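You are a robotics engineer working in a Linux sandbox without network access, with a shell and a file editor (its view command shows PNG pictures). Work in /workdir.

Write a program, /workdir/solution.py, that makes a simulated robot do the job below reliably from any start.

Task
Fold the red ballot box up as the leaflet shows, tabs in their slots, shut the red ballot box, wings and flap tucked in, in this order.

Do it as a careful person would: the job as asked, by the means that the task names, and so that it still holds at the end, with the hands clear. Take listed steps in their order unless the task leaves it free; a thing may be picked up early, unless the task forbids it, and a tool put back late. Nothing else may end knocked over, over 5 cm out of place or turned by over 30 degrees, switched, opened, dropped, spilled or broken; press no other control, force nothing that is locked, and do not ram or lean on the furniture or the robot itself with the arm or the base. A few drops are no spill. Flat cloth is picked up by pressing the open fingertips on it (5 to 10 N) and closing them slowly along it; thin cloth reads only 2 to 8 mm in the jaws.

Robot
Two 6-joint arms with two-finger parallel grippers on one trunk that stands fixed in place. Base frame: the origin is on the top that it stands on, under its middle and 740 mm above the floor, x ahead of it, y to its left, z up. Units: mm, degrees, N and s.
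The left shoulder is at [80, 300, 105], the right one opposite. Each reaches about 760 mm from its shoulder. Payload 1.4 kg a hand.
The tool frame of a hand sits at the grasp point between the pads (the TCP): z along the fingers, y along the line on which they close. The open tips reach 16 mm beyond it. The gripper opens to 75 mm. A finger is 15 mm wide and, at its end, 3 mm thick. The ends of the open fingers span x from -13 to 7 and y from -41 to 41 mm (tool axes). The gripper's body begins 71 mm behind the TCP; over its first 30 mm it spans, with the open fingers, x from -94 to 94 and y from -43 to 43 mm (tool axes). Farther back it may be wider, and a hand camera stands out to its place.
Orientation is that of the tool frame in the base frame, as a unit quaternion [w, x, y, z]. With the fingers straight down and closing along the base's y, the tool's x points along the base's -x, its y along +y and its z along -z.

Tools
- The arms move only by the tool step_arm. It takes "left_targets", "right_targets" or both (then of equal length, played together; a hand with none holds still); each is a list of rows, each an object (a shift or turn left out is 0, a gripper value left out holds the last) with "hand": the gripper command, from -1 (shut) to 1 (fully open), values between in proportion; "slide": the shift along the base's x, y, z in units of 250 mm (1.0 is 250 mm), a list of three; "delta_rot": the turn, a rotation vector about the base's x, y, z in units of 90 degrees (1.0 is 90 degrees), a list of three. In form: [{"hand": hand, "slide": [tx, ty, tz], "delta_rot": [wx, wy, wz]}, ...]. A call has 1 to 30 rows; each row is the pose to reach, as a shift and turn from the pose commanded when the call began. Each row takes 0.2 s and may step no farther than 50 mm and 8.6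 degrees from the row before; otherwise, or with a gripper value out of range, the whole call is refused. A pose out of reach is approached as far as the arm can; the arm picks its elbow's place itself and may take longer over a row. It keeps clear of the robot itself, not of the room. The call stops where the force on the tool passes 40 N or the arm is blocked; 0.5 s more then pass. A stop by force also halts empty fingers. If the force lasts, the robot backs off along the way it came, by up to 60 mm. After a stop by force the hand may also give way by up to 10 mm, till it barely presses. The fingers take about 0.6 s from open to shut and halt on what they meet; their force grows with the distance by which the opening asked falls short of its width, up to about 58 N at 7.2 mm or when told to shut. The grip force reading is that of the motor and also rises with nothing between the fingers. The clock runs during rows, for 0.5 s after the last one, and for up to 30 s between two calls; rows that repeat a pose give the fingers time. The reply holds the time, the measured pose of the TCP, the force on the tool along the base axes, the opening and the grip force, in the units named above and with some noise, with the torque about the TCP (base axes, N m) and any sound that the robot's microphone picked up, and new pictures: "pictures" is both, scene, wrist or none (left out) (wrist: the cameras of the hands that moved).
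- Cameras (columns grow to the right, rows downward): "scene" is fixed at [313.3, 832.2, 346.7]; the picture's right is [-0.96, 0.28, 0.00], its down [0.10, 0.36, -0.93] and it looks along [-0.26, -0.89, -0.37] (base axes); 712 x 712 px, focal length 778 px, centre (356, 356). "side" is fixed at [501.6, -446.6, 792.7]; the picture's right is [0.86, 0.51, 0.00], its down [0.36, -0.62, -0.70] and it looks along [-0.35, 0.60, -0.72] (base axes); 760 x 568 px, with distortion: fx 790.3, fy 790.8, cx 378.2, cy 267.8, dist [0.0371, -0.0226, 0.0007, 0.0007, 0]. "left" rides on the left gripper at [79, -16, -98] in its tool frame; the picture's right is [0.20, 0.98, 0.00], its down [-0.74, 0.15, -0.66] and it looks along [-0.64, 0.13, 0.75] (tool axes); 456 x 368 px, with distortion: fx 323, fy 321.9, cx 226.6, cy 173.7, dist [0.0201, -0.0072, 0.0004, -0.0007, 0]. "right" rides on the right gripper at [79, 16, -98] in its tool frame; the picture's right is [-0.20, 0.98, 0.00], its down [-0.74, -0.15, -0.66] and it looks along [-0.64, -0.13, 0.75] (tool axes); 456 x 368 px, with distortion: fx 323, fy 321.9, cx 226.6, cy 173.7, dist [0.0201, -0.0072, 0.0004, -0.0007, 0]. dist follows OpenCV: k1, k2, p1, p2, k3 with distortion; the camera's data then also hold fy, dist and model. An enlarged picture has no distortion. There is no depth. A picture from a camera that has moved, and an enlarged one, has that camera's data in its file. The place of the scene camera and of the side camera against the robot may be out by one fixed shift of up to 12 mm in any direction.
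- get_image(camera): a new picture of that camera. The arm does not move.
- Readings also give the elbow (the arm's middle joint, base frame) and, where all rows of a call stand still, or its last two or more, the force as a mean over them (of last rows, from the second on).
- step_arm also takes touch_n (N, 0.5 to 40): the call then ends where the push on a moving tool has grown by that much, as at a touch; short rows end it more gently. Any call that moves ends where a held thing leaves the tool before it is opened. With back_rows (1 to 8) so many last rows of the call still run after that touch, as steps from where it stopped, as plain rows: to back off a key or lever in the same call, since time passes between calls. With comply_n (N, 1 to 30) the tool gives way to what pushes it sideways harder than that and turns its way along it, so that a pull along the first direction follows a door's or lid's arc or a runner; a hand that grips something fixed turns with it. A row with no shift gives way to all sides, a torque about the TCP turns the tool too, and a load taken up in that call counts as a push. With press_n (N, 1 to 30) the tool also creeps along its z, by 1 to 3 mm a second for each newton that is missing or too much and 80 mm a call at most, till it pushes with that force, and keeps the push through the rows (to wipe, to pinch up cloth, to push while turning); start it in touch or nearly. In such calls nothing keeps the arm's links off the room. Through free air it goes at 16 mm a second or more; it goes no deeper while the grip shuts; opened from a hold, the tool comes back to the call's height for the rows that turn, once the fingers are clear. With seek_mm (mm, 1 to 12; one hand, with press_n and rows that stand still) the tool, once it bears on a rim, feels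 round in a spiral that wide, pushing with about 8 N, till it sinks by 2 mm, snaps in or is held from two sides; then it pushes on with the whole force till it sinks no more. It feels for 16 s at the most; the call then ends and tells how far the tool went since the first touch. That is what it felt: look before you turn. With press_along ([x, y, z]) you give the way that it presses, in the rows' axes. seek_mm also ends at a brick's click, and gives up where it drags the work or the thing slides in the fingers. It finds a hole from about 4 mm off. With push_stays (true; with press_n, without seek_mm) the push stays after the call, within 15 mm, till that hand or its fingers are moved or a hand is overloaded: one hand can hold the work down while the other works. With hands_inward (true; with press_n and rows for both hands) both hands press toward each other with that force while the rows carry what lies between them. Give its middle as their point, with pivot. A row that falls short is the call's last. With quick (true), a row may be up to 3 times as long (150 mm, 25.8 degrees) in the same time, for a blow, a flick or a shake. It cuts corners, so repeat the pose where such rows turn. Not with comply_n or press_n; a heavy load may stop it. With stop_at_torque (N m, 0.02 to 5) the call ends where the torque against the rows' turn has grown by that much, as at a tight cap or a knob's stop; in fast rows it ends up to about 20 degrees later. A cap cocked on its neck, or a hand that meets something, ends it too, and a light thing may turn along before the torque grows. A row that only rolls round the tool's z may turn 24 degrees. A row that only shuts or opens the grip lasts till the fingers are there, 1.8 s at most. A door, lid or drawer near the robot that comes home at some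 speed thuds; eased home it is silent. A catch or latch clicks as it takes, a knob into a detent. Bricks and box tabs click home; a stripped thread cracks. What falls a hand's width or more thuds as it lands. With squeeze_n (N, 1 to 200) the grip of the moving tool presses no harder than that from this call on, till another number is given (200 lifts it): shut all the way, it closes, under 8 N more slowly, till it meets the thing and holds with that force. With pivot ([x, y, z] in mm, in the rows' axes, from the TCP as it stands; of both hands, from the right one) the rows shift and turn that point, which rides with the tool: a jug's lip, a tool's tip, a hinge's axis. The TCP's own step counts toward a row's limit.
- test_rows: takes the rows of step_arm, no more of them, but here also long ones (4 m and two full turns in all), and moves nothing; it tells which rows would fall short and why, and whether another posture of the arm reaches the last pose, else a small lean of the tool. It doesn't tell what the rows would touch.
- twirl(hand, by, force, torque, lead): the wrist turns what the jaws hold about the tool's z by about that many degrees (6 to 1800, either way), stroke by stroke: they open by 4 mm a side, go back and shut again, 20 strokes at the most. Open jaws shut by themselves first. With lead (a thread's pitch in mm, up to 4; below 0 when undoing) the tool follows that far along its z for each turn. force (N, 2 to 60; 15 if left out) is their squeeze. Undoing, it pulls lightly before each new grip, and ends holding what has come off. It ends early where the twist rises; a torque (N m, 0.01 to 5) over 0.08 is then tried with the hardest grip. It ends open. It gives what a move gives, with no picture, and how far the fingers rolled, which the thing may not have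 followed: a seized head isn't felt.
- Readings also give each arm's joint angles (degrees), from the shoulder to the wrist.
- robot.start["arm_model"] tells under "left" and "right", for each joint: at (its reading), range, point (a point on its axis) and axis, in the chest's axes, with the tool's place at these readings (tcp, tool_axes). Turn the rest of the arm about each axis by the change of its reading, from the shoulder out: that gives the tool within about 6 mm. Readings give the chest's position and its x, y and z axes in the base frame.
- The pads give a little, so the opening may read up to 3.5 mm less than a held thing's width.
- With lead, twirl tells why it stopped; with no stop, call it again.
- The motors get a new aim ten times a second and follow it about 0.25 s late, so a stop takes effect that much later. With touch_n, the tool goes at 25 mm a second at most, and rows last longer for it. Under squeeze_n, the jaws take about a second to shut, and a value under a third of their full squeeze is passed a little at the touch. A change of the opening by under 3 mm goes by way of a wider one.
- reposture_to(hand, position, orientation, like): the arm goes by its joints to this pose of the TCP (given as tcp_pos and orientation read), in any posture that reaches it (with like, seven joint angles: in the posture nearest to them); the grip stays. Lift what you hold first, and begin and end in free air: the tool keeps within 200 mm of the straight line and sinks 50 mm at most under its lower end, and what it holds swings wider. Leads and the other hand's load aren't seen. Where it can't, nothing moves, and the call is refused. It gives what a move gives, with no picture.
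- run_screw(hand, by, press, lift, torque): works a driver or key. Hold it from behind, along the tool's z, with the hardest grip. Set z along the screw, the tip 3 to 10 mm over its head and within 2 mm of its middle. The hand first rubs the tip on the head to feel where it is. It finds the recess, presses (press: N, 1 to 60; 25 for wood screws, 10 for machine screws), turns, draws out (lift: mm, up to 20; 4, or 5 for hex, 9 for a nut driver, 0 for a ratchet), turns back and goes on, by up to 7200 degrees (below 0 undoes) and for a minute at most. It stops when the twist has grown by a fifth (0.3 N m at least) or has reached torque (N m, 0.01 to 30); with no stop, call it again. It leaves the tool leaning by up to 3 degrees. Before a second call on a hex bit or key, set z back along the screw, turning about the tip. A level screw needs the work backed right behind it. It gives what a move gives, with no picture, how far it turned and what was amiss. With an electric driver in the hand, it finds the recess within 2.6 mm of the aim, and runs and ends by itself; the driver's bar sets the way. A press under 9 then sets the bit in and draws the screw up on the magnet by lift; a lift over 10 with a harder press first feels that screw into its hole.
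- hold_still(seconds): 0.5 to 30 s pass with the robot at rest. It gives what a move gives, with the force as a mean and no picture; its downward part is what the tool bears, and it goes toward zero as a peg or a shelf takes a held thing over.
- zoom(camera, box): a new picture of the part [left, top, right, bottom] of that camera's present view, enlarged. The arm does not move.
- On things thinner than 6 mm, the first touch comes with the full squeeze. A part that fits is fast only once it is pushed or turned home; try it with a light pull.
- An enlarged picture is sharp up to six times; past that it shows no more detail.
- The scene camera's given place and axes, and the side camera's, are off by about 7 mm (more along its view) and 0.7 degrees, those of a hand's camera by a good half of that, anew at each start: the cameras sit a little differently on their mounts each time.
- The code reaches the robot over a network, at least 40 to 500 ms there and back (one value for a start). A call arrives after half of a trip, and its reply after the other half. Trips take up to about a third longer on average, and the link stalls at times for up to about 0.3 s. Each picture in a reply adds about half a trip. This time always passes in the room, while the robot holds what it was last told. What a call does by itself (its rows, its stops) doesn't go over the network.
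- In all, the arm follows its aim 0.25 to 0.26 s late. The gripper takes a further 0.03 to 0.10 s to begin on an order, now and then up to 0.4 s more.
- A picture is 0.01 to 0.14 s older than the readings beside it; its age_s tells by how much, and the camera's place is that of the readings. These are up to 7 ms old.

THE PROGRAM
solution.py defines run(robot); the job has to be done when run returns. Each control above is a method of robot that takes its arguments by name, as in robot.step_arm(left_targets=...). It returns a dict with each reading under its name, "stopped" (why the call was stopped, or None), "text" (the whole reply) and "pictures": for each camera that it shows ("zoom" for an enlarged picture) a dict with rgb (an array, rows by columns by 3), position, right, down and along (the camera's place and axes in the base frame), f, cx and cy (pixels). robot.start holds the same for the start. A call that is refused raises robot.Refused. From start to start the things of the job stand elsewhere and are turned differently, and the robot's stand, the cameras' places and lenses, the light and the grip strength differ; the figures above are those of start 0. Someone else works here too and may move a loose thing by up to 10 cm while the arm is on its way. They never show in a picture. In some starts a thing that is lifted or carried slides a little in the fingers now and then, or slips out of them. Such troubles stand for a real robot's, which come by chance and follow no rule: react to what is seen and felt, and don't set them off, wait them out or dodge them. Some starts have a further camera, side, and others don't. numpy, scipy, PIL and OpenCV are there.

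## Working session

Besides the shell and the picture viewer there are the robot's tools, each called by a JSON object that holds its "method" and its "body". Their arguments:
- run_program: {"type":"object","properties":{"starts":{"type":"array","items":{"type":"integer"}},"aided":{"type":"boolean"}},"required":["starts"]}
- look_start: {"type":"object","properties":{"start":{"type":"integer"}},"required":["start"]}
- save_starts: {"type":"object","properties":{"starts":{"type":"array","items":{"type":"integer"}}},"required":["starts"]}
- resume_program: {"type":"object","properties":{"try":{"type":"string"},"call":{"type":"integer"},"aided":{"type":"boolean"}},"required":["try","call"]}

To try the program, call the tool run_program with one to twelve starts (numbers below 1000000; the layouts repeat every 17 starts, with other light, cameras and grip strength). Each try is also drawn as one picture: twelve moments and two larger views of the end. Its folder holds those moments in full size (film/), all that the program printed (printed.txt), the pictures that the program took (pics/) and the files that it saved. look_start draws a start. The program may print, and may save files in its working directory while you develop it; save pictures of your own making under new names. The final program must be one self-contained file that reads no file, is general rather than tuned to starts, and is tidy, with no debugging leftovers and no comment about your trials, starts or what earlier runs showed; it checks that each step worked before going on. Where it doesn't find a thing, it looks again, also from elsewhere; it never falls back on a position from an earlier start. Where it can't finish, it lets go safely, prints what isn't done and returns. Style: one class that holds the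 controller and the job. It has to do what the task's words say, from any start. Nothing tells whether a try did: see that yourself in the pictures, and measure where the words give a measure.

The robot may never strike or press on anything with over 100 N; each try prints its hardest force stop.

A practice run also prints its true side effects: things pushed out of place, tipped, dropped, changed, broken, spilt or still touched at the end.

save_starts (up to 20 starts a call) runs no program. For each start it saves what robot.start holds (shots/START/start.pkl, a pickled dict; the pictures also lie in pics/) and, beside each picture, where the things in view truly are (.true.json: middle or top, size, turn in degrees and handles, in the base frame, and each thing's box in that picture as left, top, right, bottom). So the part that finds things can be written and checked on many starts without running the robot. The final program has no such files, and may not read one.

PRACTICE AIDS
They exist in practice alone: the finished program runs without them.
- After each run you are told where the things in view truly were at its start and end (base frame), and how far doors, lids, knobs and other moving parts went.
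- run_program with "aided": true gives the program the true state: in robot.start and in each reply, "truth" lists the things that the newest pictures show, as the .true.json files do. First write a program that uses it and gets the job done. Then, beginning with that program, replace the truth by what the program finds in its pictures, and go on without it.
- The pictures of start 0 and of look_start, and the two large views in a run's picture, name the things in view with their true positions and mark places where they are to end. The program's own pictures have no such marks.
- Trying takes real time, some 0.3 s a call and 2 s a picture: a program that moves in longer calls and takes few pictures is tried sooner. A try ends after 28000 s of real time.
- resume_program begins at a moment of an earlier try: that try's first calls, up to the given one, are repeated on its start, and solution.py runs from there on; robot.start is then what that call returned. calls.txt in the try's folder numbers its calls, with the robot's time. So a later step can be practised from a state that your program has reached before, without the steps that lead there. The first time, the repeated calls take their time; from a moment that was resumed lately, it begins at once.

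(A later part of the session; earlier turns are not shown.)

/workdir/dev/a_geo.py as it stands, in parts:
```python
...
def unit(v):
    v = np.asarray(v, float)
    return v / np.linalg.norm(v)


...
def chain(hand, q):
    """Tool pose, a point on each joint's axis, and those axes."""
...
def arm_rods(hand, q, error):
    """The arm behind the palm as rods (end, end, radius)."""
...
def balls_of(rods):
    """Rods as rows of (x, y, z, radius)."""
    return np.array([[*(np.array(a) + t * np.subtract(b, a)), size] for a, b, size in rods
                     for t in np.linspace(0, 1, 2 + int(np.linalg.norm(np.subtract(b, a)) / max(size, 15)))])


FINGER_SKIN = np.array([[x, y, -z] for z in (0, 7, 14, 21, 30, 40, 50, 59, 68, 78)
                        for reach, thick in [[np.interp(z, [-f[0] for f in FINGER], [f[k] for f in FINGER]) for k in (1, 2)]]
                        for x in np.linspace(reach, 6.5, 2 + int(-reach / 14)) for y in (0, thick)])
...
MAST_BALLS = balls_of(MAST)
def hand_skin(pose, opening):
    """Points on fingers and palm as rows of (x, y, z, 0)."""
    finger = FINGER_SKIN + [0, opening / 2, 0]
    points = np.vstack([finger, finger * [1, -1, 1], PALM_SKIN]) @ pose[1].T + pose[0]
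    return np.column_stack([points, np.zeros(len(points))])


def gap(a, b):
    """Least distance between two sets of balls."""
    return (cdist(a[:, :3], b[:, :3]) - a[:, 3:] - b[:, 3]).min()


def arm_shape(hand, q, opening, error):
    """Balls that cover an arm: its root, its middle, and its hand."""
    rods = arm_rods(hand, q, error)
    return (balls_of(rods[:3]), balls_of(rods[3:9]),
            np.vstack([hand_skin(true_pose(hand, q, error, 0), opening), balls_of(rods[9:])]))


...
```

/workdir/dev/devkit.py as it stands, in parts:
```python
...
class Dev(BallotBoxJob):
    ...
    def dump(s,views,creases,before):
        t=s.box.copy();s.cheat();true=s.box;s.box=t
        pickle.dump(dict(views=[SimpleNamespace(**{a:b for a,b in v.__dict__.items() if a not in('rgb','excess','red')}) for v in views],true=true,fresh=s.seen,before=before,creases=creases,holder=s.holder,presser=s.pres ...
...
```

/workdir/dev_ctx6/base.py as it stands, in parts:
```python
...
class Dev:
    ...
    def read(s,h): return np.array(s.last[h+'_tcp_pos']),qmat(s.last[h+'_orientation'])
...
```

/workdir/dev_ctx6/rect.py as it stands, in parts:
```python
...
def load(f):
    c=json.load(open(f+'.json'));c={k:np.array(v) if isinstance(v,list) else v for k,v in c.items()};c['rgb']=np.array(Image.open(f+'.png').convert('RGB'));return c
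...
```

```bash
cd /workdir; cat > /tmp/t4.py <<'E'
import pickle,numpy as np
G={};exec(open('dev/a_geo.py').read(),G);globals().update(G)
np.set_printoptions(precision=0,suppress=True,linewidth=200)
D=pickle.load(open('/tmp/D.pkl','rb'));Z=np.zeros(18)
im=np.full((900,1800,3),255,np.uint8)
def P(v,k):
    return (int(200+v[0]*1.3),int(700-v[1]*1.3)) if k==0 else (int(750+v[1]*1.3),int(600-v[2]*1.3)) if k==1 else (int(1400+v[0]*1.3),int(600-v[2]*1.3))
for k in range(3):
    for b in MAST_BALLS: cv2.circle(im,P(b,k),int(b[3]*1.3),(200,200,200),1)
    for z in(5,105):cv2.circle(im,P((60,300,z),k),int(42*1.3),(0,0,0),2)
for kind,h,Q,g,oq,og,k,why in D:
    if k is None or 'body' not in why or k<3: continue
    q=(Q[k]+Q[k-1])/2;(p,r),pts,l=chain('left',q);root,mid,tool=arm_shape(h,q,g,Z);d=gap(tool,root);dm=gap(np.vstack([mid,tool]),MAST_BALLS)
    if min(d,dm)<22: continue
    L=[pts[3],pts[4],p+r@[-44,0,-110],p];c=(0,0,255) if min(d,dm)>35 else (0,160,0)
    for k in range(3):
        for a,b in zip(L,L[1:]): cv2.line(im,P(a,k),P(b,k),c,1)
        cv2.circle(im,P(p,k),4,c,-1);cv2.line(im,P(L[2],k),P(p+r@[86,-16,-122],k),(255,0,0),1)
    print(kind,h,q,g,round(d),round(dm),p)
cv2.imwrite('pics/m.png',im)
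E
python3 /tmp/t4.py
```

```text
self left [ 50.  13. 159.   2.  59.  31.] 0 60 82 [ 75. 106. -94.]
self right [ 54.  22. 171. -11.  88.  88.] 75 39 56 [  83.  182. -158.]
self right [ 50.   1. 143.  36. 130.  30.] 75 48 162 [252. 230. -21.]
self left [ 63. -25. 151.  46.  84. -65.] 75 30 101 [149. 166. -11.]
self left [ 40. -13. 143.  66. 140.  66.] 44 23 170 [217. 318.  43.]
self right [ 47.  14. 139.  64.  37. -86.] 0 43 86 [ 51. 137.  -3.]
self left [ 30. -38. 165.  32.  64. -53.] 75 24 127 [171. 179. -31.]
self right [ 56.  12. 139.  63. 108. -76.] 0 55 137 [201. 266. -10.]
self right [ 64. -31. 161.  20.  77.  26.] 75 29 46 [ 95.  96. -15.]
self right [ 33.  19. 141.  56.  59. -75.] 75 38 124 [101. 205. -52.]
self right [ 15. -19. 171.   6. 114. -40.] 75 33 234 [237. 356. -58.]
self left [ 34.  -3. 161.  22.  81.  42.] 75 33 112 [126. 184. -85.]
self left [ 22.  -3. 151.  25.  84.  18.] 0 29 170 [210. 204. -64.]
self left [ 54.  25. 145.  20.  68.  18.] 44 58 84 [  84.  130. -113.]
self right [ 23.  14. 153.  43.  57.  30.] 44 25 113 [ 67. 170. -33.]
self left [ 55.  20. 171. -10. 125.  62.] 0 27 130 [ 175.  265. -144.]
self left [ 35.   6. 159.  16.  66.  34.] 75 47 113 [111. 147. -83.]
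self right [ 62.  11. 140.  56.  60.  61.] 44 67 37 [ 10. 129.  -1.]
self left [ 64.  19. 169. -11. 142. -53.] 44 36 98 [258. 272. -56.]
self right [ 51.  15. 137.  57.  76.  47.] 44 57 78 [ 73. 164. -26.]
self right [  29.   20.  143.   57.   69. -103.] 0 55 161 [119. 238. -70.]
self left [ 47. -24. 157.  35.  73.  70.] 75 42 71 [108. 115. -13.]
self right [ 53.  10. 139.  54.  67. -59.] 75 44 78 [105. 180. -42.]
self left [  65.   -3.  169.   13.  134. -109.] 44 27 99 [262. 238. -30.]
self left [ 55.  22. 139.  53.  85.  74.] 44 65 25 [ 70. 181. -63.]
self left [ 59.  -6. 153.  45. 111.  71.] 44 30 84 [138. 220. -56.]
self right [ 55.  -0. 147.  56. 122. 102.] 75 31 81 [173. 241. -39.]
self left [ 57.  -2. 137.  68.  83. -72.] 0 36 115 [138. 215.   4.]
self right [ 36. -21. 145.  64.  97.  90.] 44 24 104 [148. 210.   7.]
self left [ 61.  18. 143.  22.  99.   8.] 0 45 108 [ 168.  154. -108.]
self left [ 36. -39. 167.  28.  69.  76.] 0 23 85 [135. 117.  -8.]
self left [ 40. -32. 171. -16.  43.  31.] 75 43 65 [130.  45.  54.]
self left [ 50. -45. 159.  38.  53. -76.] 0 34 105 [122. 107.  25.]
other left [112. -16.  78.  -7. 106. 103.] 75 252 42 [-59. -23. 682.]
other left [114.  -8.  62.   0. 112. -86.] 75 250 56 [ 27. -48. 689.]
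other left [ 88.  38.  78.  76.  88. -27.] 0 121 26 [ 87. -39.  16.]
```

View /workdir/pics/m.png

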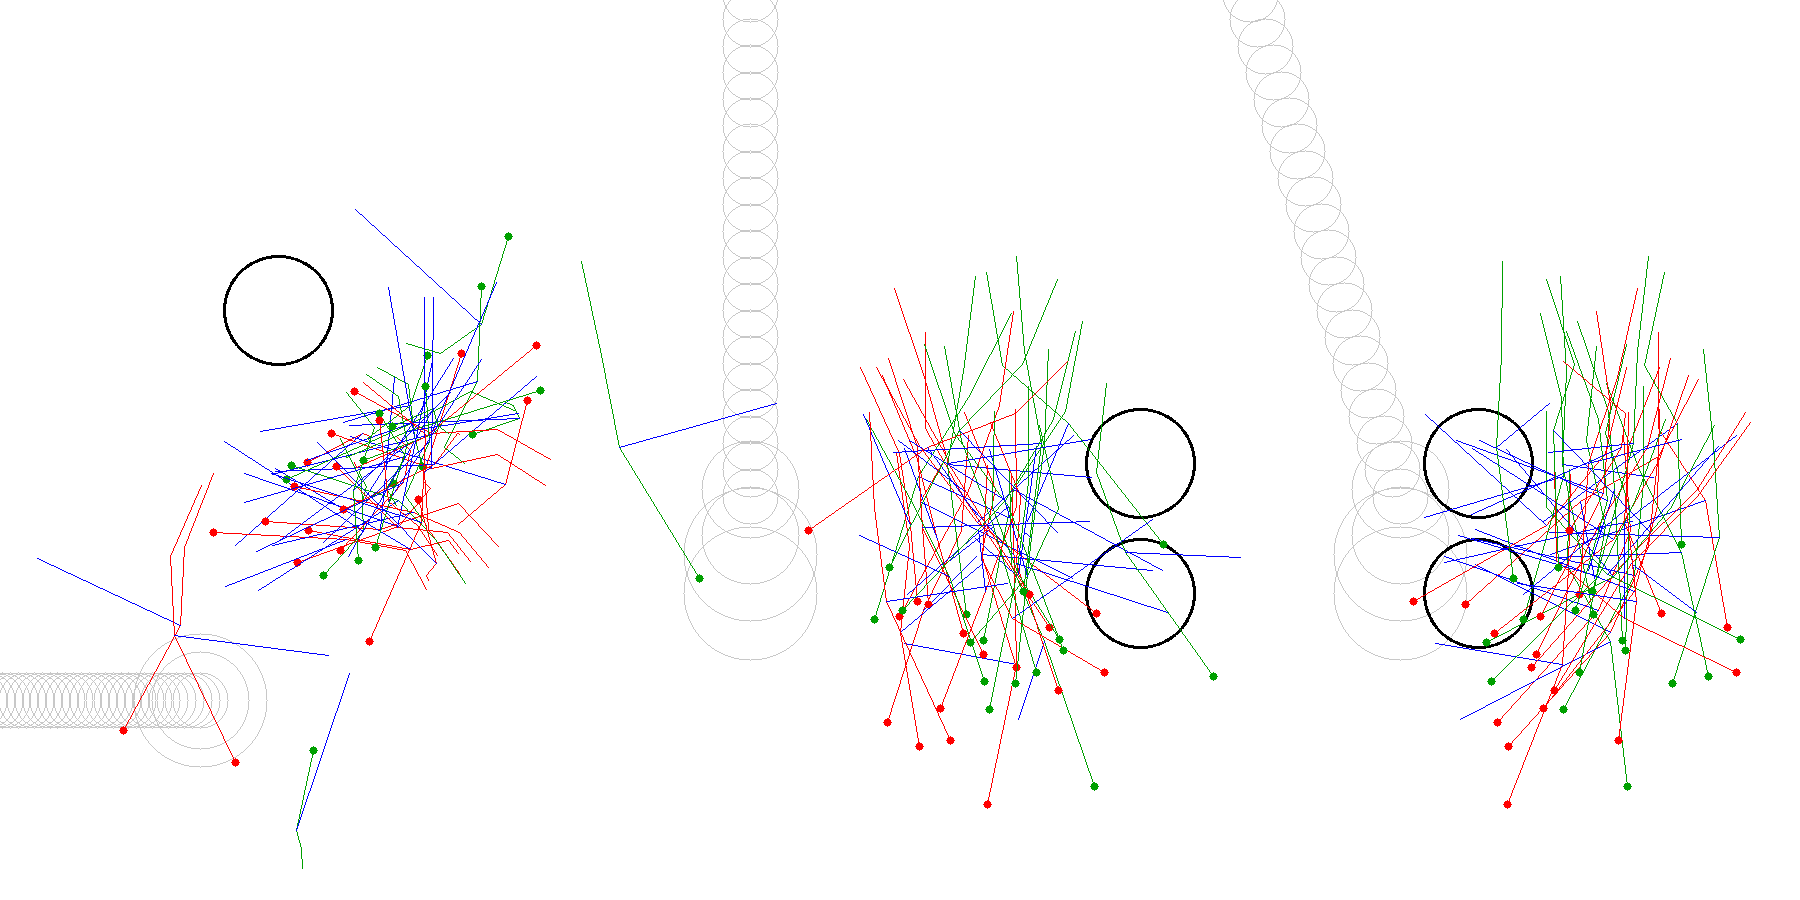

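View /workdir/start0/pics/000_side.png

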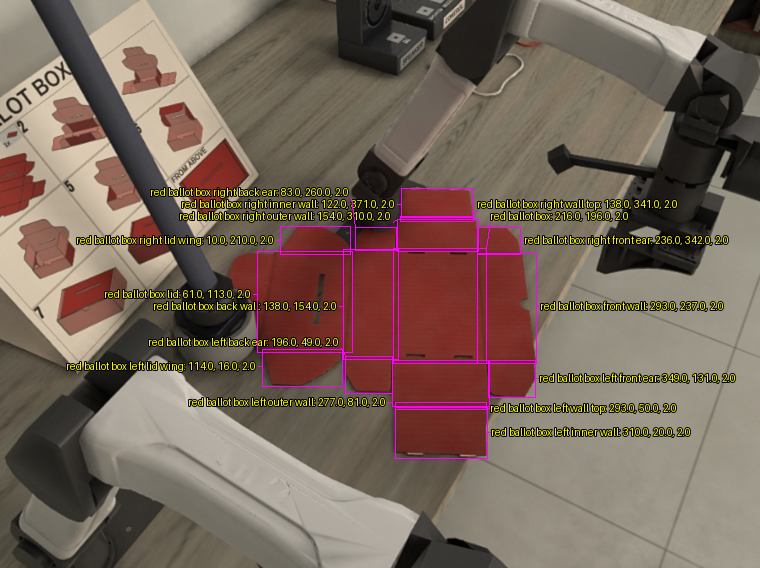

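View /workdir/start0/pics/000_scene.png

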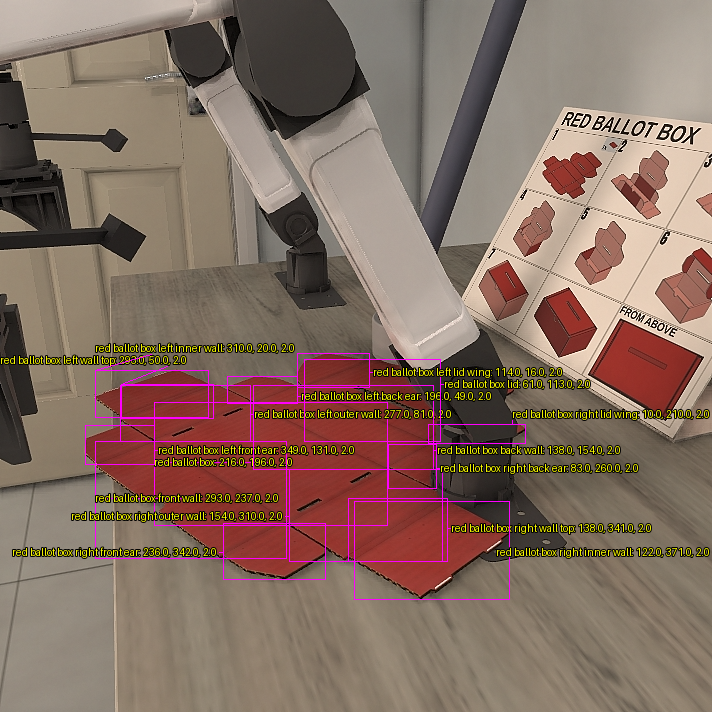

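```bash
cd /workdir; cat > /tmp/t5.py <<'E'
import pickle,numpy as np
from scipy.optimize import minimize
G={};exec(open('dev/a_geo.py').read(),G);globals().update(G)
np.set_printoptions(precision=0,suppress=True,linewidth=200)
D=pickle.load(open('/tmp/D.pkl','rb'));Z=np.zeros(18)
FREE=[];BAD=[]
for kind,h,Q,g,oq,og,k,why in D:
    if kind!='self': continue
    if why=='free': FREE+=[(q,g) for q in Q[-1:]]
    elif k is not None and 'body' in why and k>2: FREE+=[(q,g) for q in Q[k-1:k]];BAD.append((Q[k],g))
print(len(FREE),len(BAD))
# parts of the moving arm
def parts(q,g):
    rods=arm_rods('left',q,Z);pose=chain('left',q)[0];sk=hand_skin(pose,g);n=2*len(FINGER_SKIN)
    return dict(finger=sk[:n],palm=sk[n:],motor=balls_of(rods[9:10]),cam=balls_of(rods[10:]),w5=balls_of(rods[8:9]),w4=balls_of(rods[6:8]),fore=balls_of(rods[5:6])[-4:]),dict(base=balls_of(rods[:1]),sh=balls_of(rods[1:2]),upper=balls_of(rods[2:3])[:5])
def feats(S):
    o=[]
    for q,g in S:
        a,b=parts(q,g);b['mast']=MAST_BALLS
        o.append({(i,j):gap(a[i],b[j]) for i in a for j in b})
    return {k:np.array([x[k] for x in o]) for k in o[0]}
F,B=feats(FREE),feats(BAD)
for k in F:
    t=np.sort(F[k]);print(k,t[:5],(B[k]<t[0]+2).sum(),(B[k]<t[3]+2).sum())
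E
python3 /tmp/t5.py
```

```text
242 138
('finger', 'base') [-26. -16. -16. -14. -10.] 3 7
('finger', 'sh') [-3. -1. -0. -0.  1.] 6 11
('finger', 'upper') [ 9.  9. 11. 11. 11.] 9 10
('finger', 'mast') [29. 35. 35. 36. 44.] 0 3
('palm', 'base') [-40. -17. -15. -15. -12.] 0 6
('palm', 'sh') [-10.  -8.  -8.  -7.  -6.] 6 7
('palm', 'upper') [-2.  1.  1.  2.  5.] 4 6
('palm', 'mast') [41. 42. 58. 59. 63.] 1 4
('motor', 'base') [-14.   3.  11.  12.  15.] 1 5
('motor', 'sh') [-1.  3.  4.  7.  7.] 5 7
('motor', 'upper') [ 4.  5.  7. 10. 12.] 5 7
('motor', 'mast') [ 79.  90.  97.  98. 108.] 1 2
('cam', 'base') [-26. -26. -18. -17. -15.] 0 0
('cam', 'sh') [-15. -14. -13. -10.  -9.] 10 15
('cam', 'upper') [-11.  -8.  -6.  -6.  -4.] 5 14
('cam', 'mast') [23. 47. 51. 60. 66.] 0 3
('w5', 'base') [12. 12. 15. 17. 18.] 4 4
('w5', 'sh') [-5. -3. -1. -1.  3.] 3 5
('w5', 'upper') [-3. -1.  2.  2.  6.] 3 5
('w5', 'mast') [ 97.  98. 100. 101. 108.] 1 2
('w4', 'base') [14. 14. 17. 19. 20.] 4 4
('w4', 'sh') [-3. -1.  1.  1.  3.] 3 5
('w4', 'upper') [-1.  1.  3.  4.  5.] 3 5
('w4', 'mast') [112. 119. 120. 120. 122.] 1 3
('fore', 'base') [29. 29. 30. 31. 31.] 1 2
('fore', 'sh') [15. 15. 15. 15. 15.] 8 8
('fore', 'upper') [0. 0. 0. 0. 0.] 8 8
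('fore', 'mast') [132. 135. 136. 138. 139.] 1 4
```

```bash
cd /workdir; cat >> /tmp/t5.py <<'E'
print()
ex=np.zeros(len(BAD),bool)
for k in F:
    if k[1] in('sh','upper'): ex|=B[k]<np.sort(F[k])[2]+4
print('explained',ex.sum())
U=[b for b,e in zip(BAD,ex) if not e]
def pts(S): return np.array([np.vstack(list(parts(q,g)[0].values())) for q,g in S])
PF,PU=pts(FREE),pts(U)
def dcap(P,x):
    a,u=x[:3],x[3:6]-x[:3];t=np.clip((P[...,:3]-a)@u/(u@u+1e-9),0,1);return (np.linalg.norm(P[...,:3]-a-t[...,None]*u,axis=-1)-P[...,3]).min(1)
def dbox(P,x):
    return (np.linalg.norm(np.maximum(np.maximum(x[:3]-P[...,:3],P[...,:3]-x[3:6]),0),axis=-1)-P[...,3]).min(1)
R=np.random.default_rng(0)
for name,f in(('cap',dcap),('box',dbox)):
    def cost(x):
        u=f(PU,x)-x[6];fr=f(PF,x)-x[6]
        return np.minimum(u.clip(0),25).sum()+2*np.minimum((-fr).clip(0),25).sum()
    res=[]
    for k in range(6):
        x0=np.r_[R.uniform([-60,-50,-60],[30,50,30]),R.uniform([40,100,40],[100,330,120]),20]
        r=minimize(cost,x0,method='Powell',options=dict(maxfev=900,xtol=.5));res.append((r.fun,r.x))
    for c,x in sorted(res,key=lambda a:a[0])[:3]: print(name,round(c),len(U)*25,x,(abs(f(PU,x)-x[6])<6).sum(),len(U))
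E
python3 /tmp/t5.py | tail -8
```

```text
explained 55
cap 691 2075 [ 68. 149.  12. 128. 301.  98.   4.] 41 83
cap 704 2075 [ 55. -68. -27. 107. 329.  54.   3.] 47 83
cap 787 2075 [-8.e+10  2.e+12 -6.e+11  9.e+01  2.e+02  5.e+01  1.e+01] 29 83
box 887 2075 [-52.  33.  43.  92. 370.  28.   8.] 42 83
box 1465 2075 [-16.  39.  93.  84. 201.  55.  19.] 22 83
box 1540 2075 [-30. -35.  76.  88. 147.  43.  17.] 18 83
```

```bash
cd /workdir; cat > /tmp/t6.py <<'E'
exec(open('/tmp/t5.py').read().split('def pts')[0].replace("print(k,t[:5]","0 and print(k,t[:5]"))
from scipy.spatial import cKDTree
ALL=[]
for kind,h,Q,g,oq,og,k,why in D:
    if why=='free': ALL+=[(q,g) for q in Q[2::2]]+[(Q[-1],g)]
    elif k is not None and k>2: ALL+=[(q,g) for q in Q[k-1:1:-2]]
print(len(ALL))
X,Y,Zs=np.arange(-60,220,5),np.arange(-60,420,5),np.arange(-120,240,5)
V=np.stack(np.meshgrid(X,Y,Zs,indexing='ij'),-1).reshape(-1,3).astype(float);T=cKDTree(V)
def vox(q,g,m):
    P=np.vstack(list(parts(q,g)[0].values()));P=P[(P[:,0]<260)&(P[:,2]<280)]
    if not len(P): return []
    return np.unique(np.concatenate([np.array(a,int) for a in T.query_ball_point(P[:,:3],np.maximum(P[:,3]+m,8+m))]))
free=np.zeros(len(V),int)
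for q,g in ALL: free[vox(q,g,0)]+=1
vote=np.zeros(len(V))
for q,g in U:
    i=vox(q,g,12);i=i[free[i]==0];vote[i]+=1
sh=(len(X),len(Y),len(Zs));free=free.reshape(sh);vote=vote.reshape(sh)
tiles=[]
for z in range(-100,200,20):
    k=list(Zs).index(z);t=np.zeros((*sh[:2],3),np.uint8);t[free[:,:,k]>0]=(120,120,120);t[...,2]=np.maximum(t[...,2],np.clip(vote[:,:,k]*40,0,255))
    t=cv2.resize(t,None,fx=5,fy=5,interpolation=0);cv2.circle(t,(360,120),42,(0,255,0));cv2.circle(t,(60,60),42,(0,255,0));cv2.putText(t,str(z),(5,270),0,.8,(255,255,255),2);tiles.append(t)
cv2.imwrite('pics/m.png',np.vstack([np.hstack(tiles[i:i+3]) for i in range(0,15,3)]))
E
python3 /tmp/t6.py
```

```text
242 138

explained 55
5734
```

View /workdir/pics/m.png

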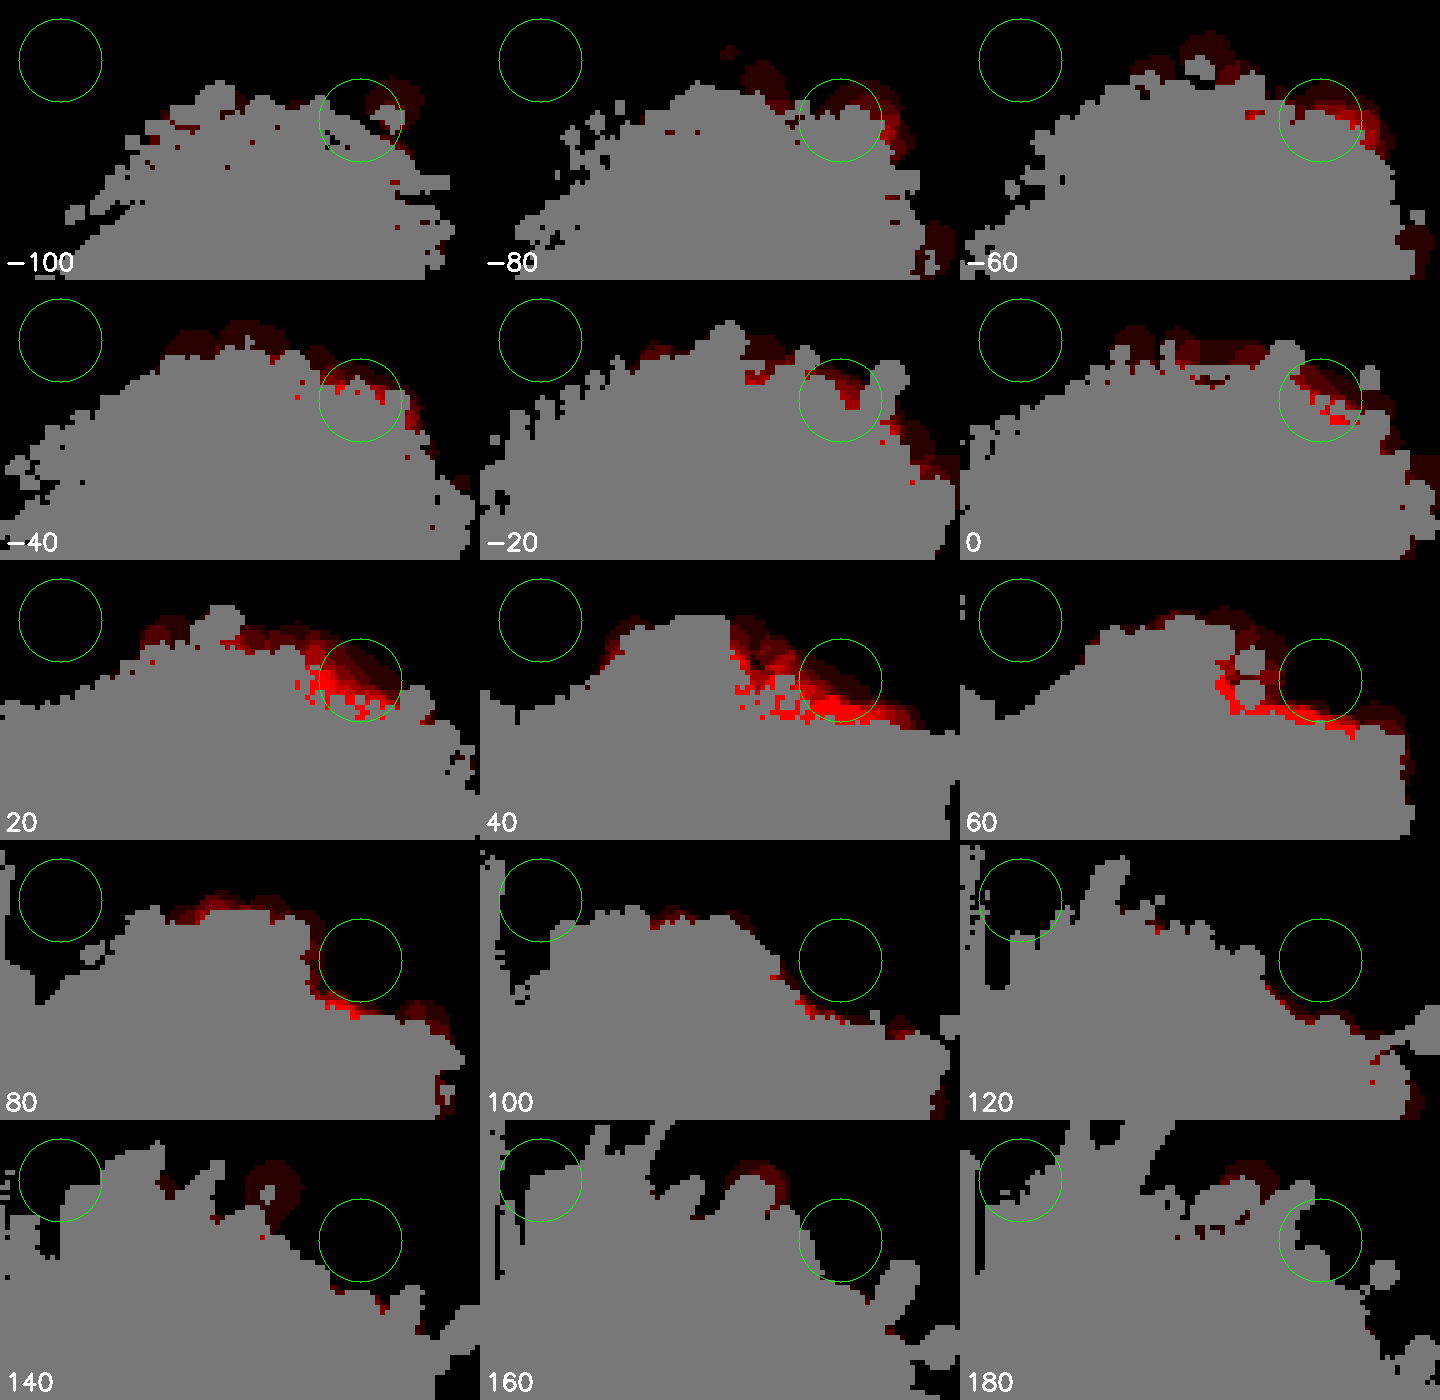

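```bash
cd /workdir; cat > /tmp/t7.py <<'E'
exec(open('/tmp/t5.py').read().split('R=np.random')[0].replace("print(k,t[:5]","0 and print(k,t[:5]"))
f=dbox
def cost(x):
    u=f(PU,x)-x[6];fr=f(PF,x)-x[6]
    return np.minimum(u.clip(0),15).sum()+2*np.minimum((-fr).clip(0),15).sum()
r=minimize(cost,[24,200,40,96,400,58,5],method='Powell');x=r.x;print(r.fun,x)
u=f(PU,x)-x[6];print(np.sort(u),np.sort(f(PF,x)-x[6])[:20])
for (q,g),d in zip(U,u):
    if d>10:
        a,b=parts(q,g);b['mast']=MAST_BALLS;o={(i,j):round(gap(a[i],b[j])) for i in a for j in b};print(q,g,round(d),sorted(o.items(),key=lambda a:a[1])[:3])
# other arm
print('other')
def allparts(h,q,g):
    rods=arm_rods(h,q,Z);pose=chain(h,q)[0];sk=hand_skin(pose,g);n=2*len(FINGER_SKIN)
    return dict(finger=sk[:n],palm=sk[n:],motor=balls_of(rods[9:10]),cam=balls_of(rods[10:]),w5=balls_of(rods[8:9]),w4=balls_of(rods[6:8]),fore=balls_of(rods[3:6]),up=balls_of(rods[:3]))
import collections;C=collections.defaultdict(list)
for kind,h,Q,g,oq,og,k,why in D:
    if kind=='other' and k and 'other' in why:
        a,b=allparts('left',Q[k],g),allparts('right',oq,og);o={(i,j):round(gap(a[i],b[j])) for i in a for j in b};m=min(o,key=o.get);C[tuple(sorted(m))].append(o[m])
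for k in C: print(k,sorted(C[k]))
E
python3 /tmp/t7.py
```

```text
242 138

explained 55
443.10696990793406 [ 32. 205.  41.  92. 400.  46.   6.]
[-14. -11.  -8.  -8.  -8.  -8.  -8.  -7.  -6.  -6.  -6.  -5.  -5.  -5.  -5.  -5.  -4.  -4.  -4.  -4.  -3.  -3.  -3.  -3.  -3.  -2.  -2.  -2.  -2.  -2.  -2.  -1.  -1.  -1.  -1.  -1.   0.   0.   1.
   1.   1.   1.   1.   1.   1.   2.   2.   2.   2.   2.   2.   3.   3.   3.   4.   5.   5.   5.   6.   7.   8.   9.  10.  10.  11.  12.  13.  15.  16.  18.  19.  19.  23.  26.  28.  32.  32.  35.
  35.  38.  39.  49.  62.] [-8. -6. -4. -3. -3. -2. -2. -2. -1. -1. -1. -1. -0. -0. -0.  0.  0.  0.  0.  0.]
[ 32. -29. 154.  55.  78. 106.] 0 32 [(('palm', 'sh'), 2), (('palm', 'upper'), 10), (('palm', 'base'), 27)]
[ 47.  14. 140.  64.  37. -86.] 0 12 [(('cam', 'base'), 37), (('palm', 'sh'), 46), (('cam', 'sh'), 51)]
[ 27. -43. 158.  53.  42. -91.] 44 11 [(('palm', 'sh'), 5), (('palm', 'upper'), 14), (('motor', 'sh'), 22)]
[ 21. -20. 149.  62.  82. -85.] 44 28 [(('palm', 'sh'), 13), (('finger', 'sh'), 15), (('palm', 'upper'), 18)]
[ 11. -25. 158.  49.  37. -75.] 44 10 [(('palm', 'sh'), 6), (('palm', 'upper'), 15), (('cam', 'base'), 15)]
[ 48.  -7. 142.  59. 116. -21.] 44 49 [(('cam', 'upper'), 5), (('cam', 'sh'), 6), (('cam', 'base'), 29)]
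[ 52. -33. 150.  53.  68.  30.] 0 26 [(('palm', 'sh'), 10), (('palm', 'upper'), 15), (('cam', 'sh'), 30)]
[ 52. -34. 144.  62.  66.  24.] 44 19 [(('palm', 'sh'), 11), (('finger', 'sh'), 16), (('palm', 'upper'), 18)]
[ 30. -37. 149.  66. 123.  88.] 0 38 [(('palm', 'sh'), 1), (('palm', 'upper'), 6), (('finger', 'sh'), 24)]
[ 62.  11. 140.  58.  60.  61.] 44 19 [(('finger', 'mast'), 40), (('palm', 'mast'), 45), (('cam', 'mast'), 51)]
[ 57. -35. 148.  57.  83. -51.] 0 32 [(('cam', 'sh'), 10), (('palm', 'sh'), 11), (('palm', 'upper'), 14)]
[ 58. -13. 154.  40. 130. -24.] 44 39 [(('cam', 'sh'), -8), (('cam', 'upper'), 10), (('cam', 'base'), 16)]
[ 20.  22. 148.  51.  86. -53.] 44 13 [(('finger', 'base'), -7), (('palm', 'base'), 12), (('palm', 'sh'), 23)]
[  29.   20.  144.   57.   69. -103.] 0 18 [(('palm', 'base'), 49), (('palm', 'sh'), 51), (('finger', 'base'), 53)]
[ 26. -12. 136.  86. 110. -64.] 44 62 [(('finger', 'sh'), 7), (('finger', 'upper'), 15), (('palm', 'sh'), 27)]
[ 40. -19. 142.  46.  49. -29.] 75 35 [(('cam', 'sh'), -3), (('cam', 'upper'), -1), (('cam', 'base'), 19)]
[ 57.  -2. 138.  68.  83. -72.] 0 23 [(('palm', 'sh'), 32), (('palm', 'upper'), 39), (('finger', 'sh'), 49)]
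[ 36. -21. 146.  64.  97.  90.] 44 15 [(('finger', 'sh'), 20), (('palm', 'sh'), 20), (('finger', 'upper'), 24)]
[ 48.  -3. 142.  69. 106. -25.] 0 35 [(('cam', 'upper'), 1), (('palm', 'sh'), 3), (('palm', 'upper'), 7)]
[ 50. -45. 160.  38.  53. -76.] 0 16 [(('fore', 'upper'), 26), (('palm', 'sh'), 31), (('w5', 'sh'), 34)]
other
('finger', 'fore') [-10, -8, -5, -4, -4, 3, 5, 11, 13, 14, 14, 14, 15, 16, 18, 18, 24, 29, 29, 32, 38]
('cam', 'w5') [-23, -19, -18, -15, -15, -13, -12, -10, -10, -10, -9, -8, -8, -8, -7, -7, 1]
('finger', 'w4') [-6, -5, -2, -1, -1, 1, 2, 2, 3]
('fore', 'w5') [-19, -19, -16, -13, -12, -8, -5, -2, 7, 10]
('cam', 'fore') [1, 6, 9, 9, 19]
('palm', 'w5') [-34, -32, -28, -25, -24, -24, -19, -19, -17, -16, -16, -15, -14, -13, -13, -11, -9, -9, -7, -7, -5, -5, 3, 6, 10, 12]
('palm', 'w4') [-16, -12, 18, 23, 31]
('w5', 'w5') [-28, -26, -26, -25, -23, -22, -21, -20, -19, -19, -19, -17, -16, -16, -16, -11]
('cam', 'w4') [-11, -11, -10, -9, -8, -8, -7, -4, -4, -2, -1]
('finger', 'w5') [-19, -15, -14, -14, -11, -11, -10, -10, -10, -10, -10, -8, -8, -7, -7, -7, -6, -6, -4, 0, 9, 14, 16, 25]
('motor', 'palm') [-22]
('w4', 'w5') [-25, -22, -22, -19, -19, -16, -16, -15, -15, -15, -14, -13, -11, -9, -6, -2, 1, 3]
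('cam', 'palm') [-9, -9, -8, -1, 2]
('fore', 'w4') [-6, -2]
('fore', 'palm') [-18, -8, 5, 31]
('w4', 'w4') [0, 0, 1]
('finger', 'palm') [3, 6]
('cam', 'motor') [-17]
('cam', 'finger') [-5]
('finger', 'up') [-8, -6, 32]
('finger', 'motor') [-11]
('cam', 'up') [91]
```

```bash
cd /workdir; cat > /tmp/t8.py <<'E'
import pickle,numpy as np
G={};exec(open('dev/a_geo.py').read(),G);globals().update(G)
np.set_printoptions(precision=0,suppress=True,linewidth=200)
D=pickle.load(open('/tmp/D.pkl','rb'));Z=np.zeros(18)
def allparts(h,q,g):
    rods=arm_rods(h,q,Z);pose=chain(h,q)[0];sk=hand_skin(pose,g);n=2*len(FINGER_SKIN)
    return dict(finger=sk[:n],palm=sk[n:],motor=balls_of(rods[9:10]),cam=balls_of(rods[10:]),w5=balls_of(rods[8:9]),w4=balls_of(rods[6:8]),fore=balls_of(rods[3:6]),up=balls_of(rods[:3]))
for kind,h,Q,g,oq,og,k,why in D:
    if kind=='other' and k and 'other' in why:
        a,b=allparts('left',Q[k],g),allparts('right',oq,og);o={(i,j):round(gap(a[i],b[j])) for i in a for j in b};m=min(o,key=o.get)
        if o[m]>10:
            A,B=a[m[0]],b[m[1]];d=cdist(A[:,:3],B[:,:3])-A[:,3:]-B[:,3];i,j=np.unravel_index(d.argmin(),d.shape)
            pl,rl=chain('left',Q[k])[0];pr,rr=chain('right',oq)[0]
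            u=unit(B[j,:3]-A[i,:3]);pa,pb=A[i,:3]+u*A[i,3],B[j,:3]-u*B[j,3]
            if m[0] in('finger','palm','cam'): print(m,o[m],k,g,'L',(pa-pl)@rl,(pb-pl)@rl)
            else: print(m,o[m],k,round(og),'R',(pb-pr)@rr,(pa-pr)@rr)
E
python3 /tmp/t8.py
```

```text
('finger', 'fore') 16 17 0 L [6. 2. 0.] [14.  9. 12.]
('palm', 'w5') 12 20 0 L [-59. -48. -87.] [-58. -57. -79.]
('cam', 'fore') 19 14 75 L [  88.   -9. -141.] [  89.   -3. -158.]
('finger', 'fore') 15 23 0 L [-6.  2.  0.] [-6.  8. 14.]
('finger', 'fore') 24 14 75 L [  7. -59. -59.] [ 15. -80. -49.]
('finger', 'fore') 38 13 0 L [ 7.  2. -0.] [34. 26.  9.]
('finger', 'fore') 11 19 75 L [  6. -63. -68.] [  9. -75. -68.]
('finger', 'w5') 25 15 0 L [ 7. -2.  0.] [ 13. -24.   9.]
('palm', 'w4') 31 11 0 L [-23. -48. -87.] [-26. -68. -64.]
('finger', 'fore') 14 16 75 L [  7.  64. -78.] [ 13.  76. -78.]
('palm', 'w4') 18 15 0 L [-94. -48. -87.] [-102.  -57.  -74.]
('palm', 'w4') 23 15 0 L [-23. -48. -87.] [-23. -67. -73.]
('palm', 'fore') 31 13 0 L [-23. -48. -87.] [-20. -76. -75.]
('finger', 'w5') 16 21 0 L [ 6. -2.  0.] [23. -3. -0.]
('finger', 'fore') 14 19 75 L [-32. -47. -30.] [-35. -58. -22.]
('finger', 'fore') 13 16 75 L [  6.  47. -30.] [ 11.  58. -25.]
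('finger', 'fore') 29 14 0 L [-32.  -9. -30.] [-46. -22.  -9.]
('finger', 'fore') 18 28 75 L [ 6. 38. -0.] [10. 36. 18.]
('finger', 'fore') 14 21 75 L [ 7. 40.  0.] [16. 42.  9.]
('finger', 'w5') 14 17 0 L [  6. -13. -40.] [ 11. -26. -36.]
('finger', 'fore') 32 12 75 L [-88. -63. -68.] [-108.  -86.  -55.]
('finger', 'fore') 29 13 0 L [-6. -2.  0.] [-12.  -3.  29.]
('cam', 'up') 91 21 0 L [  98.   -5. -112.] [153.  47. -62.]
('finger', 'fore') 18 20 0 L [-88.  -0. -68.] [-94.  -3. -51.]
('finger', 'up') 32 13 0 L [ 7. -2. -0.] [ 17. -28.  17.]
```

```bash
cd /workdir; python3 - <<'E'
import pickle
D=pickle.load(open('/tmp/D.pkl','rb'));pickle.dump([(a,b,c,75,*r) for a,b,c,g,*r in D],open('/tmp/D.pkl','wb'))
E
python3 /tmp/t7.py; python3 /tmp/t8.py
```

```text
242 138

explained 60
174.64832895363776 [ 33. 204.  41.  90. 400.  46.   7.]
[-13. -10.  -7.  -7.  -6.  -6.  -6.  -6.  -5.  -5.  -5.  -5.  -5.  -5.  -5.  -4.  -4.  -4.  -4.  -4.  -4.  -4.  -4.  -3.  -3.  -3.  -3.  -3.  -2.  -2.  -2.  -2.  -2.  -2.  -1.  -1.  -1.  -1.  -1.
  -1.  -1.  -1.  -1.  -0.  -0.  -0.  -0.  -0.  -0.   0.   0.   1.   1.   1.   1.   2.   2.   2.   2.   2.   2.   2.   2.   3.   4.   4.   4.   4.   4.   4.   5.   5.   6.   6.  11.  35.  36.  41.] [-7. -7. -3. -2. -2. -2. -1. -1. -1. -1. -0. -0. -0.  0.  0.  0.  1.  1.  1.  1.]
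[ 47.  14. 140.  64.  37. -86.] 75 11 [(('finger', 'sh'), 37), (('cam', 'base'), 37), (('palm', 'sh'), 46)]
[ 48.  -7. 142.  59. 116. -21.] 75 35 [(('cam', 'upper'), 5), (('cam', 'sh'), 6), (('cam', 'base'), 29)]
[ 58. -13. 154.  40. 130. -24.] 75 41 [(('cam', 'sh'), -8), (('cam', 'upper'), 10), (('cam', 'base'), 16)]
[ 40. -19. 142.  46.  49. -29.] 75 36 [(('cam', 'sh'), -3), (('cam', 'upper'), -1), (('cam', 'base'), 19)]
other
('finger', 'w4') [-6, -5, -2, -1, -1, -1, -1, 1, 1, 1, 2, 2, 3, 3, 5]
('finger', 'fore') [-10, -8, -5, -4, -4, 3, 3, 5, 5, 7, 7, 9, 10, 11, 13, 14, 14, 14, 14, 18, 24, 32, 35]
('cam', 'w5') [-23, -19, -18, -15, -15, -13, -12, -10, -10, -10, -9, -8, -8, -8, -7, -7, 1]
('fore', 'w5') [-19, -19, -16, -13, -12, -8, -5, -2, 7, 10]
('cam', 'fore') [1, 6, 9, 19]
('finger', 'w5') [-20, -19, -17, -17, -16, -15, -15, -15, -14, -14, -13, -13, -12, -11, -11, -10, -10, -10, -10, -10, -8, -8, -7, -7, -6, -6, -5, -4, 0]
('palm', 'w4') [-16, -12]
('palm', 'w5') [-34, -32, -28, -25, -24, -24, -19, -19, -17, -16, -16, -15, -14, -13, -13, -11, -9, -9, -7, -7, -5]
('w5', 'w5') [-28, -26, -26, -25, -23, -22, -21, -20, -19, -19, -19, -17, -16, -16, -11]
('cam', 'w4') [-11, -11, -10, -9, -8, -8, -7, -4, -4, -2, -1]
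('motor', 'palm') [-22]
('w4', 'w5') [-25, -22, -22, -19, -19, -16, -16, -15, -15, -15, -14, -13, -11, -9, -6, -2, 1, 3]
('finger', 'motor') [-25, -20, -14, -11, -7]
('fore', 'w4') [-6, -2]
('fore', 'palm') [-18, -8, 5]
('w4', 'w4') [0, 0, 1]
('cam', 'palm') [-9, -9, -8]
('cam', 'motor') [-17]
('finger', 'up') [-6, -6]
('cam', 'up') [91]
('cam', 'fore') 19 14 75 L [  88.   -9. -141.] [  89.   -3. -158.]
('finger', 'fore') 24 14 75 L [  7. -59. -59.] [ 15. -80. -49.]
('finger', 'fore') 11 19 75 L [  6. -63. -68.] [  9. -75. -68.]
('finger', 'fore') 14 16 75 L [  7.  64. -78.] [ 13.  76. -78.]
('finger', 'fore') 14 19 75 L [-32. -47. -30.] [-35. -58. -22.]
('finger', 'fore') 13 16 75 L [  6.  47. -30.] [ 11.  58. -25.]
('finger', 'fore') 18 28 75 L [ 6. 38. -0.] [10. 36. 18.]
('finger', 'fore') 14 21 75 L [ 7. 40.  0.] [16. 42.  9.]
('finger', 'fore') 32 12 75 L [-88. -63. -68.] [-108.  -86.  -55.]
('finger', 'fore') 35 13 75 L [-6. 40.  0.] [-13.  48.  34.]
('cam', 'up') 91 21 75 L [  98.   -5. -112.] [153.  47. -62.]
('finger', 'fore') 14 20 75 L [-69.  59. -59.] [-74.  66. -48.]
```

```bash
cd /workdir; cat > /tmp/t9.py <<'E'
exec(open('/tmp/t8.py').read().split('for kind')[0])
for kind,h,Q,g,oq,og,k,why in D:
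    if kind=='other' and k and 'other' in why:
        a,b=allparts('left',Q[k],g),allparts('right',oq,og);o={(i,j):round(gap(a[i],b[j])) for i in a for j in b};m=min(o,key=o.get)
        if 'fore' in m and o[m]>2:
            A,B=a[m[0]],b[m[1]];hh,q='right',oq
            if m[0]=='fore': A,B,hh,q=B,A,'left',Q[k]
            d=cdist(A[:,:3],B[:,:3])-A[:,3:]-B[:,3];i,j=np.unravel_index(d.argmin(),d.shape)
            u=unit(B[j,:3]-A[i,:3]);pa=A[i,:3]+u*A[i,3]
            _,pts,l=chain(hh,q);x=unit(pts[3]-pts[2]);y=l[1];R=np.column_stack([x,y,np.cross(x,y)])
            print(m,o[m],k,(pa-pts[2])@R,(B[j,:3]-pts[2])@R,B[j,3])
E
python3 /tmp/t9.py
```

```text
('cam', 'fore') 19 14 [190. -56.   7.] [188.   0.  15.] 38.0
('finger', 'fore') 5 23 [225.   2.  51.] [220.   0.   8.] 38.0
('finger', 'fore') 24 14 [138. -18.  89.] [124.  -0.  31.] 38.0
('fore', 'w5') 7 20 [182. -11. -28.] [188.   0.  15.] 38.0
('finger', 'fore') 7 13 [236. -11.  48.] [220.  -0.   8.] 38.0
('finger', 'fore') 11 19 [207. -32.  48.] [188.  -0.  15.] 38.0
('palm', 'fore') 5 20 [ 81. -30.  68.] [59.  0. 46.] 38.0
('finger', 'fore') 5 22 [229.  11.  48.] [220.  -0.   8.] 38.0
('finger', 'fore') 14 16 [127. -18.  79.] [124.  -0.  31.] 38.0
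('fore', 'w5') 10 21 [208.  -7. -39.] [220.  -0.   8.] 38.0
('cam', 'fore') 6 17 [104. -29.  69.] [92.  0. 38.] 38.0
('finger', 'fore') 10 13 [104.   5.  84.] [92.  0. 38.] 38.0
('finger', 'fore') 14 19 [79.  7. 94.] [59.  0. 46.] 38.0
('cam', 'fore') 9 17 [94. -9. 85.] [92.  0. 38.] 38.0
('finger', 'fore') 13 16 [195.  -8.  65.] [188.   0.  15.] 38.0
('finger', 'fore') 9 14 [202.   6.  59.] [188.   0.  15.] 38.0
('finger', 'fore') 3 20 [89.  2. 79.] [92.  0. 38.] 38.0
('finger', 'fore') 18 28 [56. 56. 80.] [27.  0. 53.] 50.0
('finger', 'fore') 14 21 [65. 43. 81.] [27.  0. 53.] 50.0
('fore', 'finger') 3 23 [208. -36.  -7.] [220.   0.   8.] 38.0
('finger', 'fore') 32 12 [58. 76. 52.] [27.  0. 53.] 50.0
('finger', 'fore') 35 13 [42. 84. 47.] [27.  0. 53.] 50.0
('finger', 'fore') 14 20 [94. 46. 14.] [92.  0. 38.] 38.0
('finger', 'fore') 7 13 [ 12.  68. -29.] [-0. 20.  0.] 50.0
```

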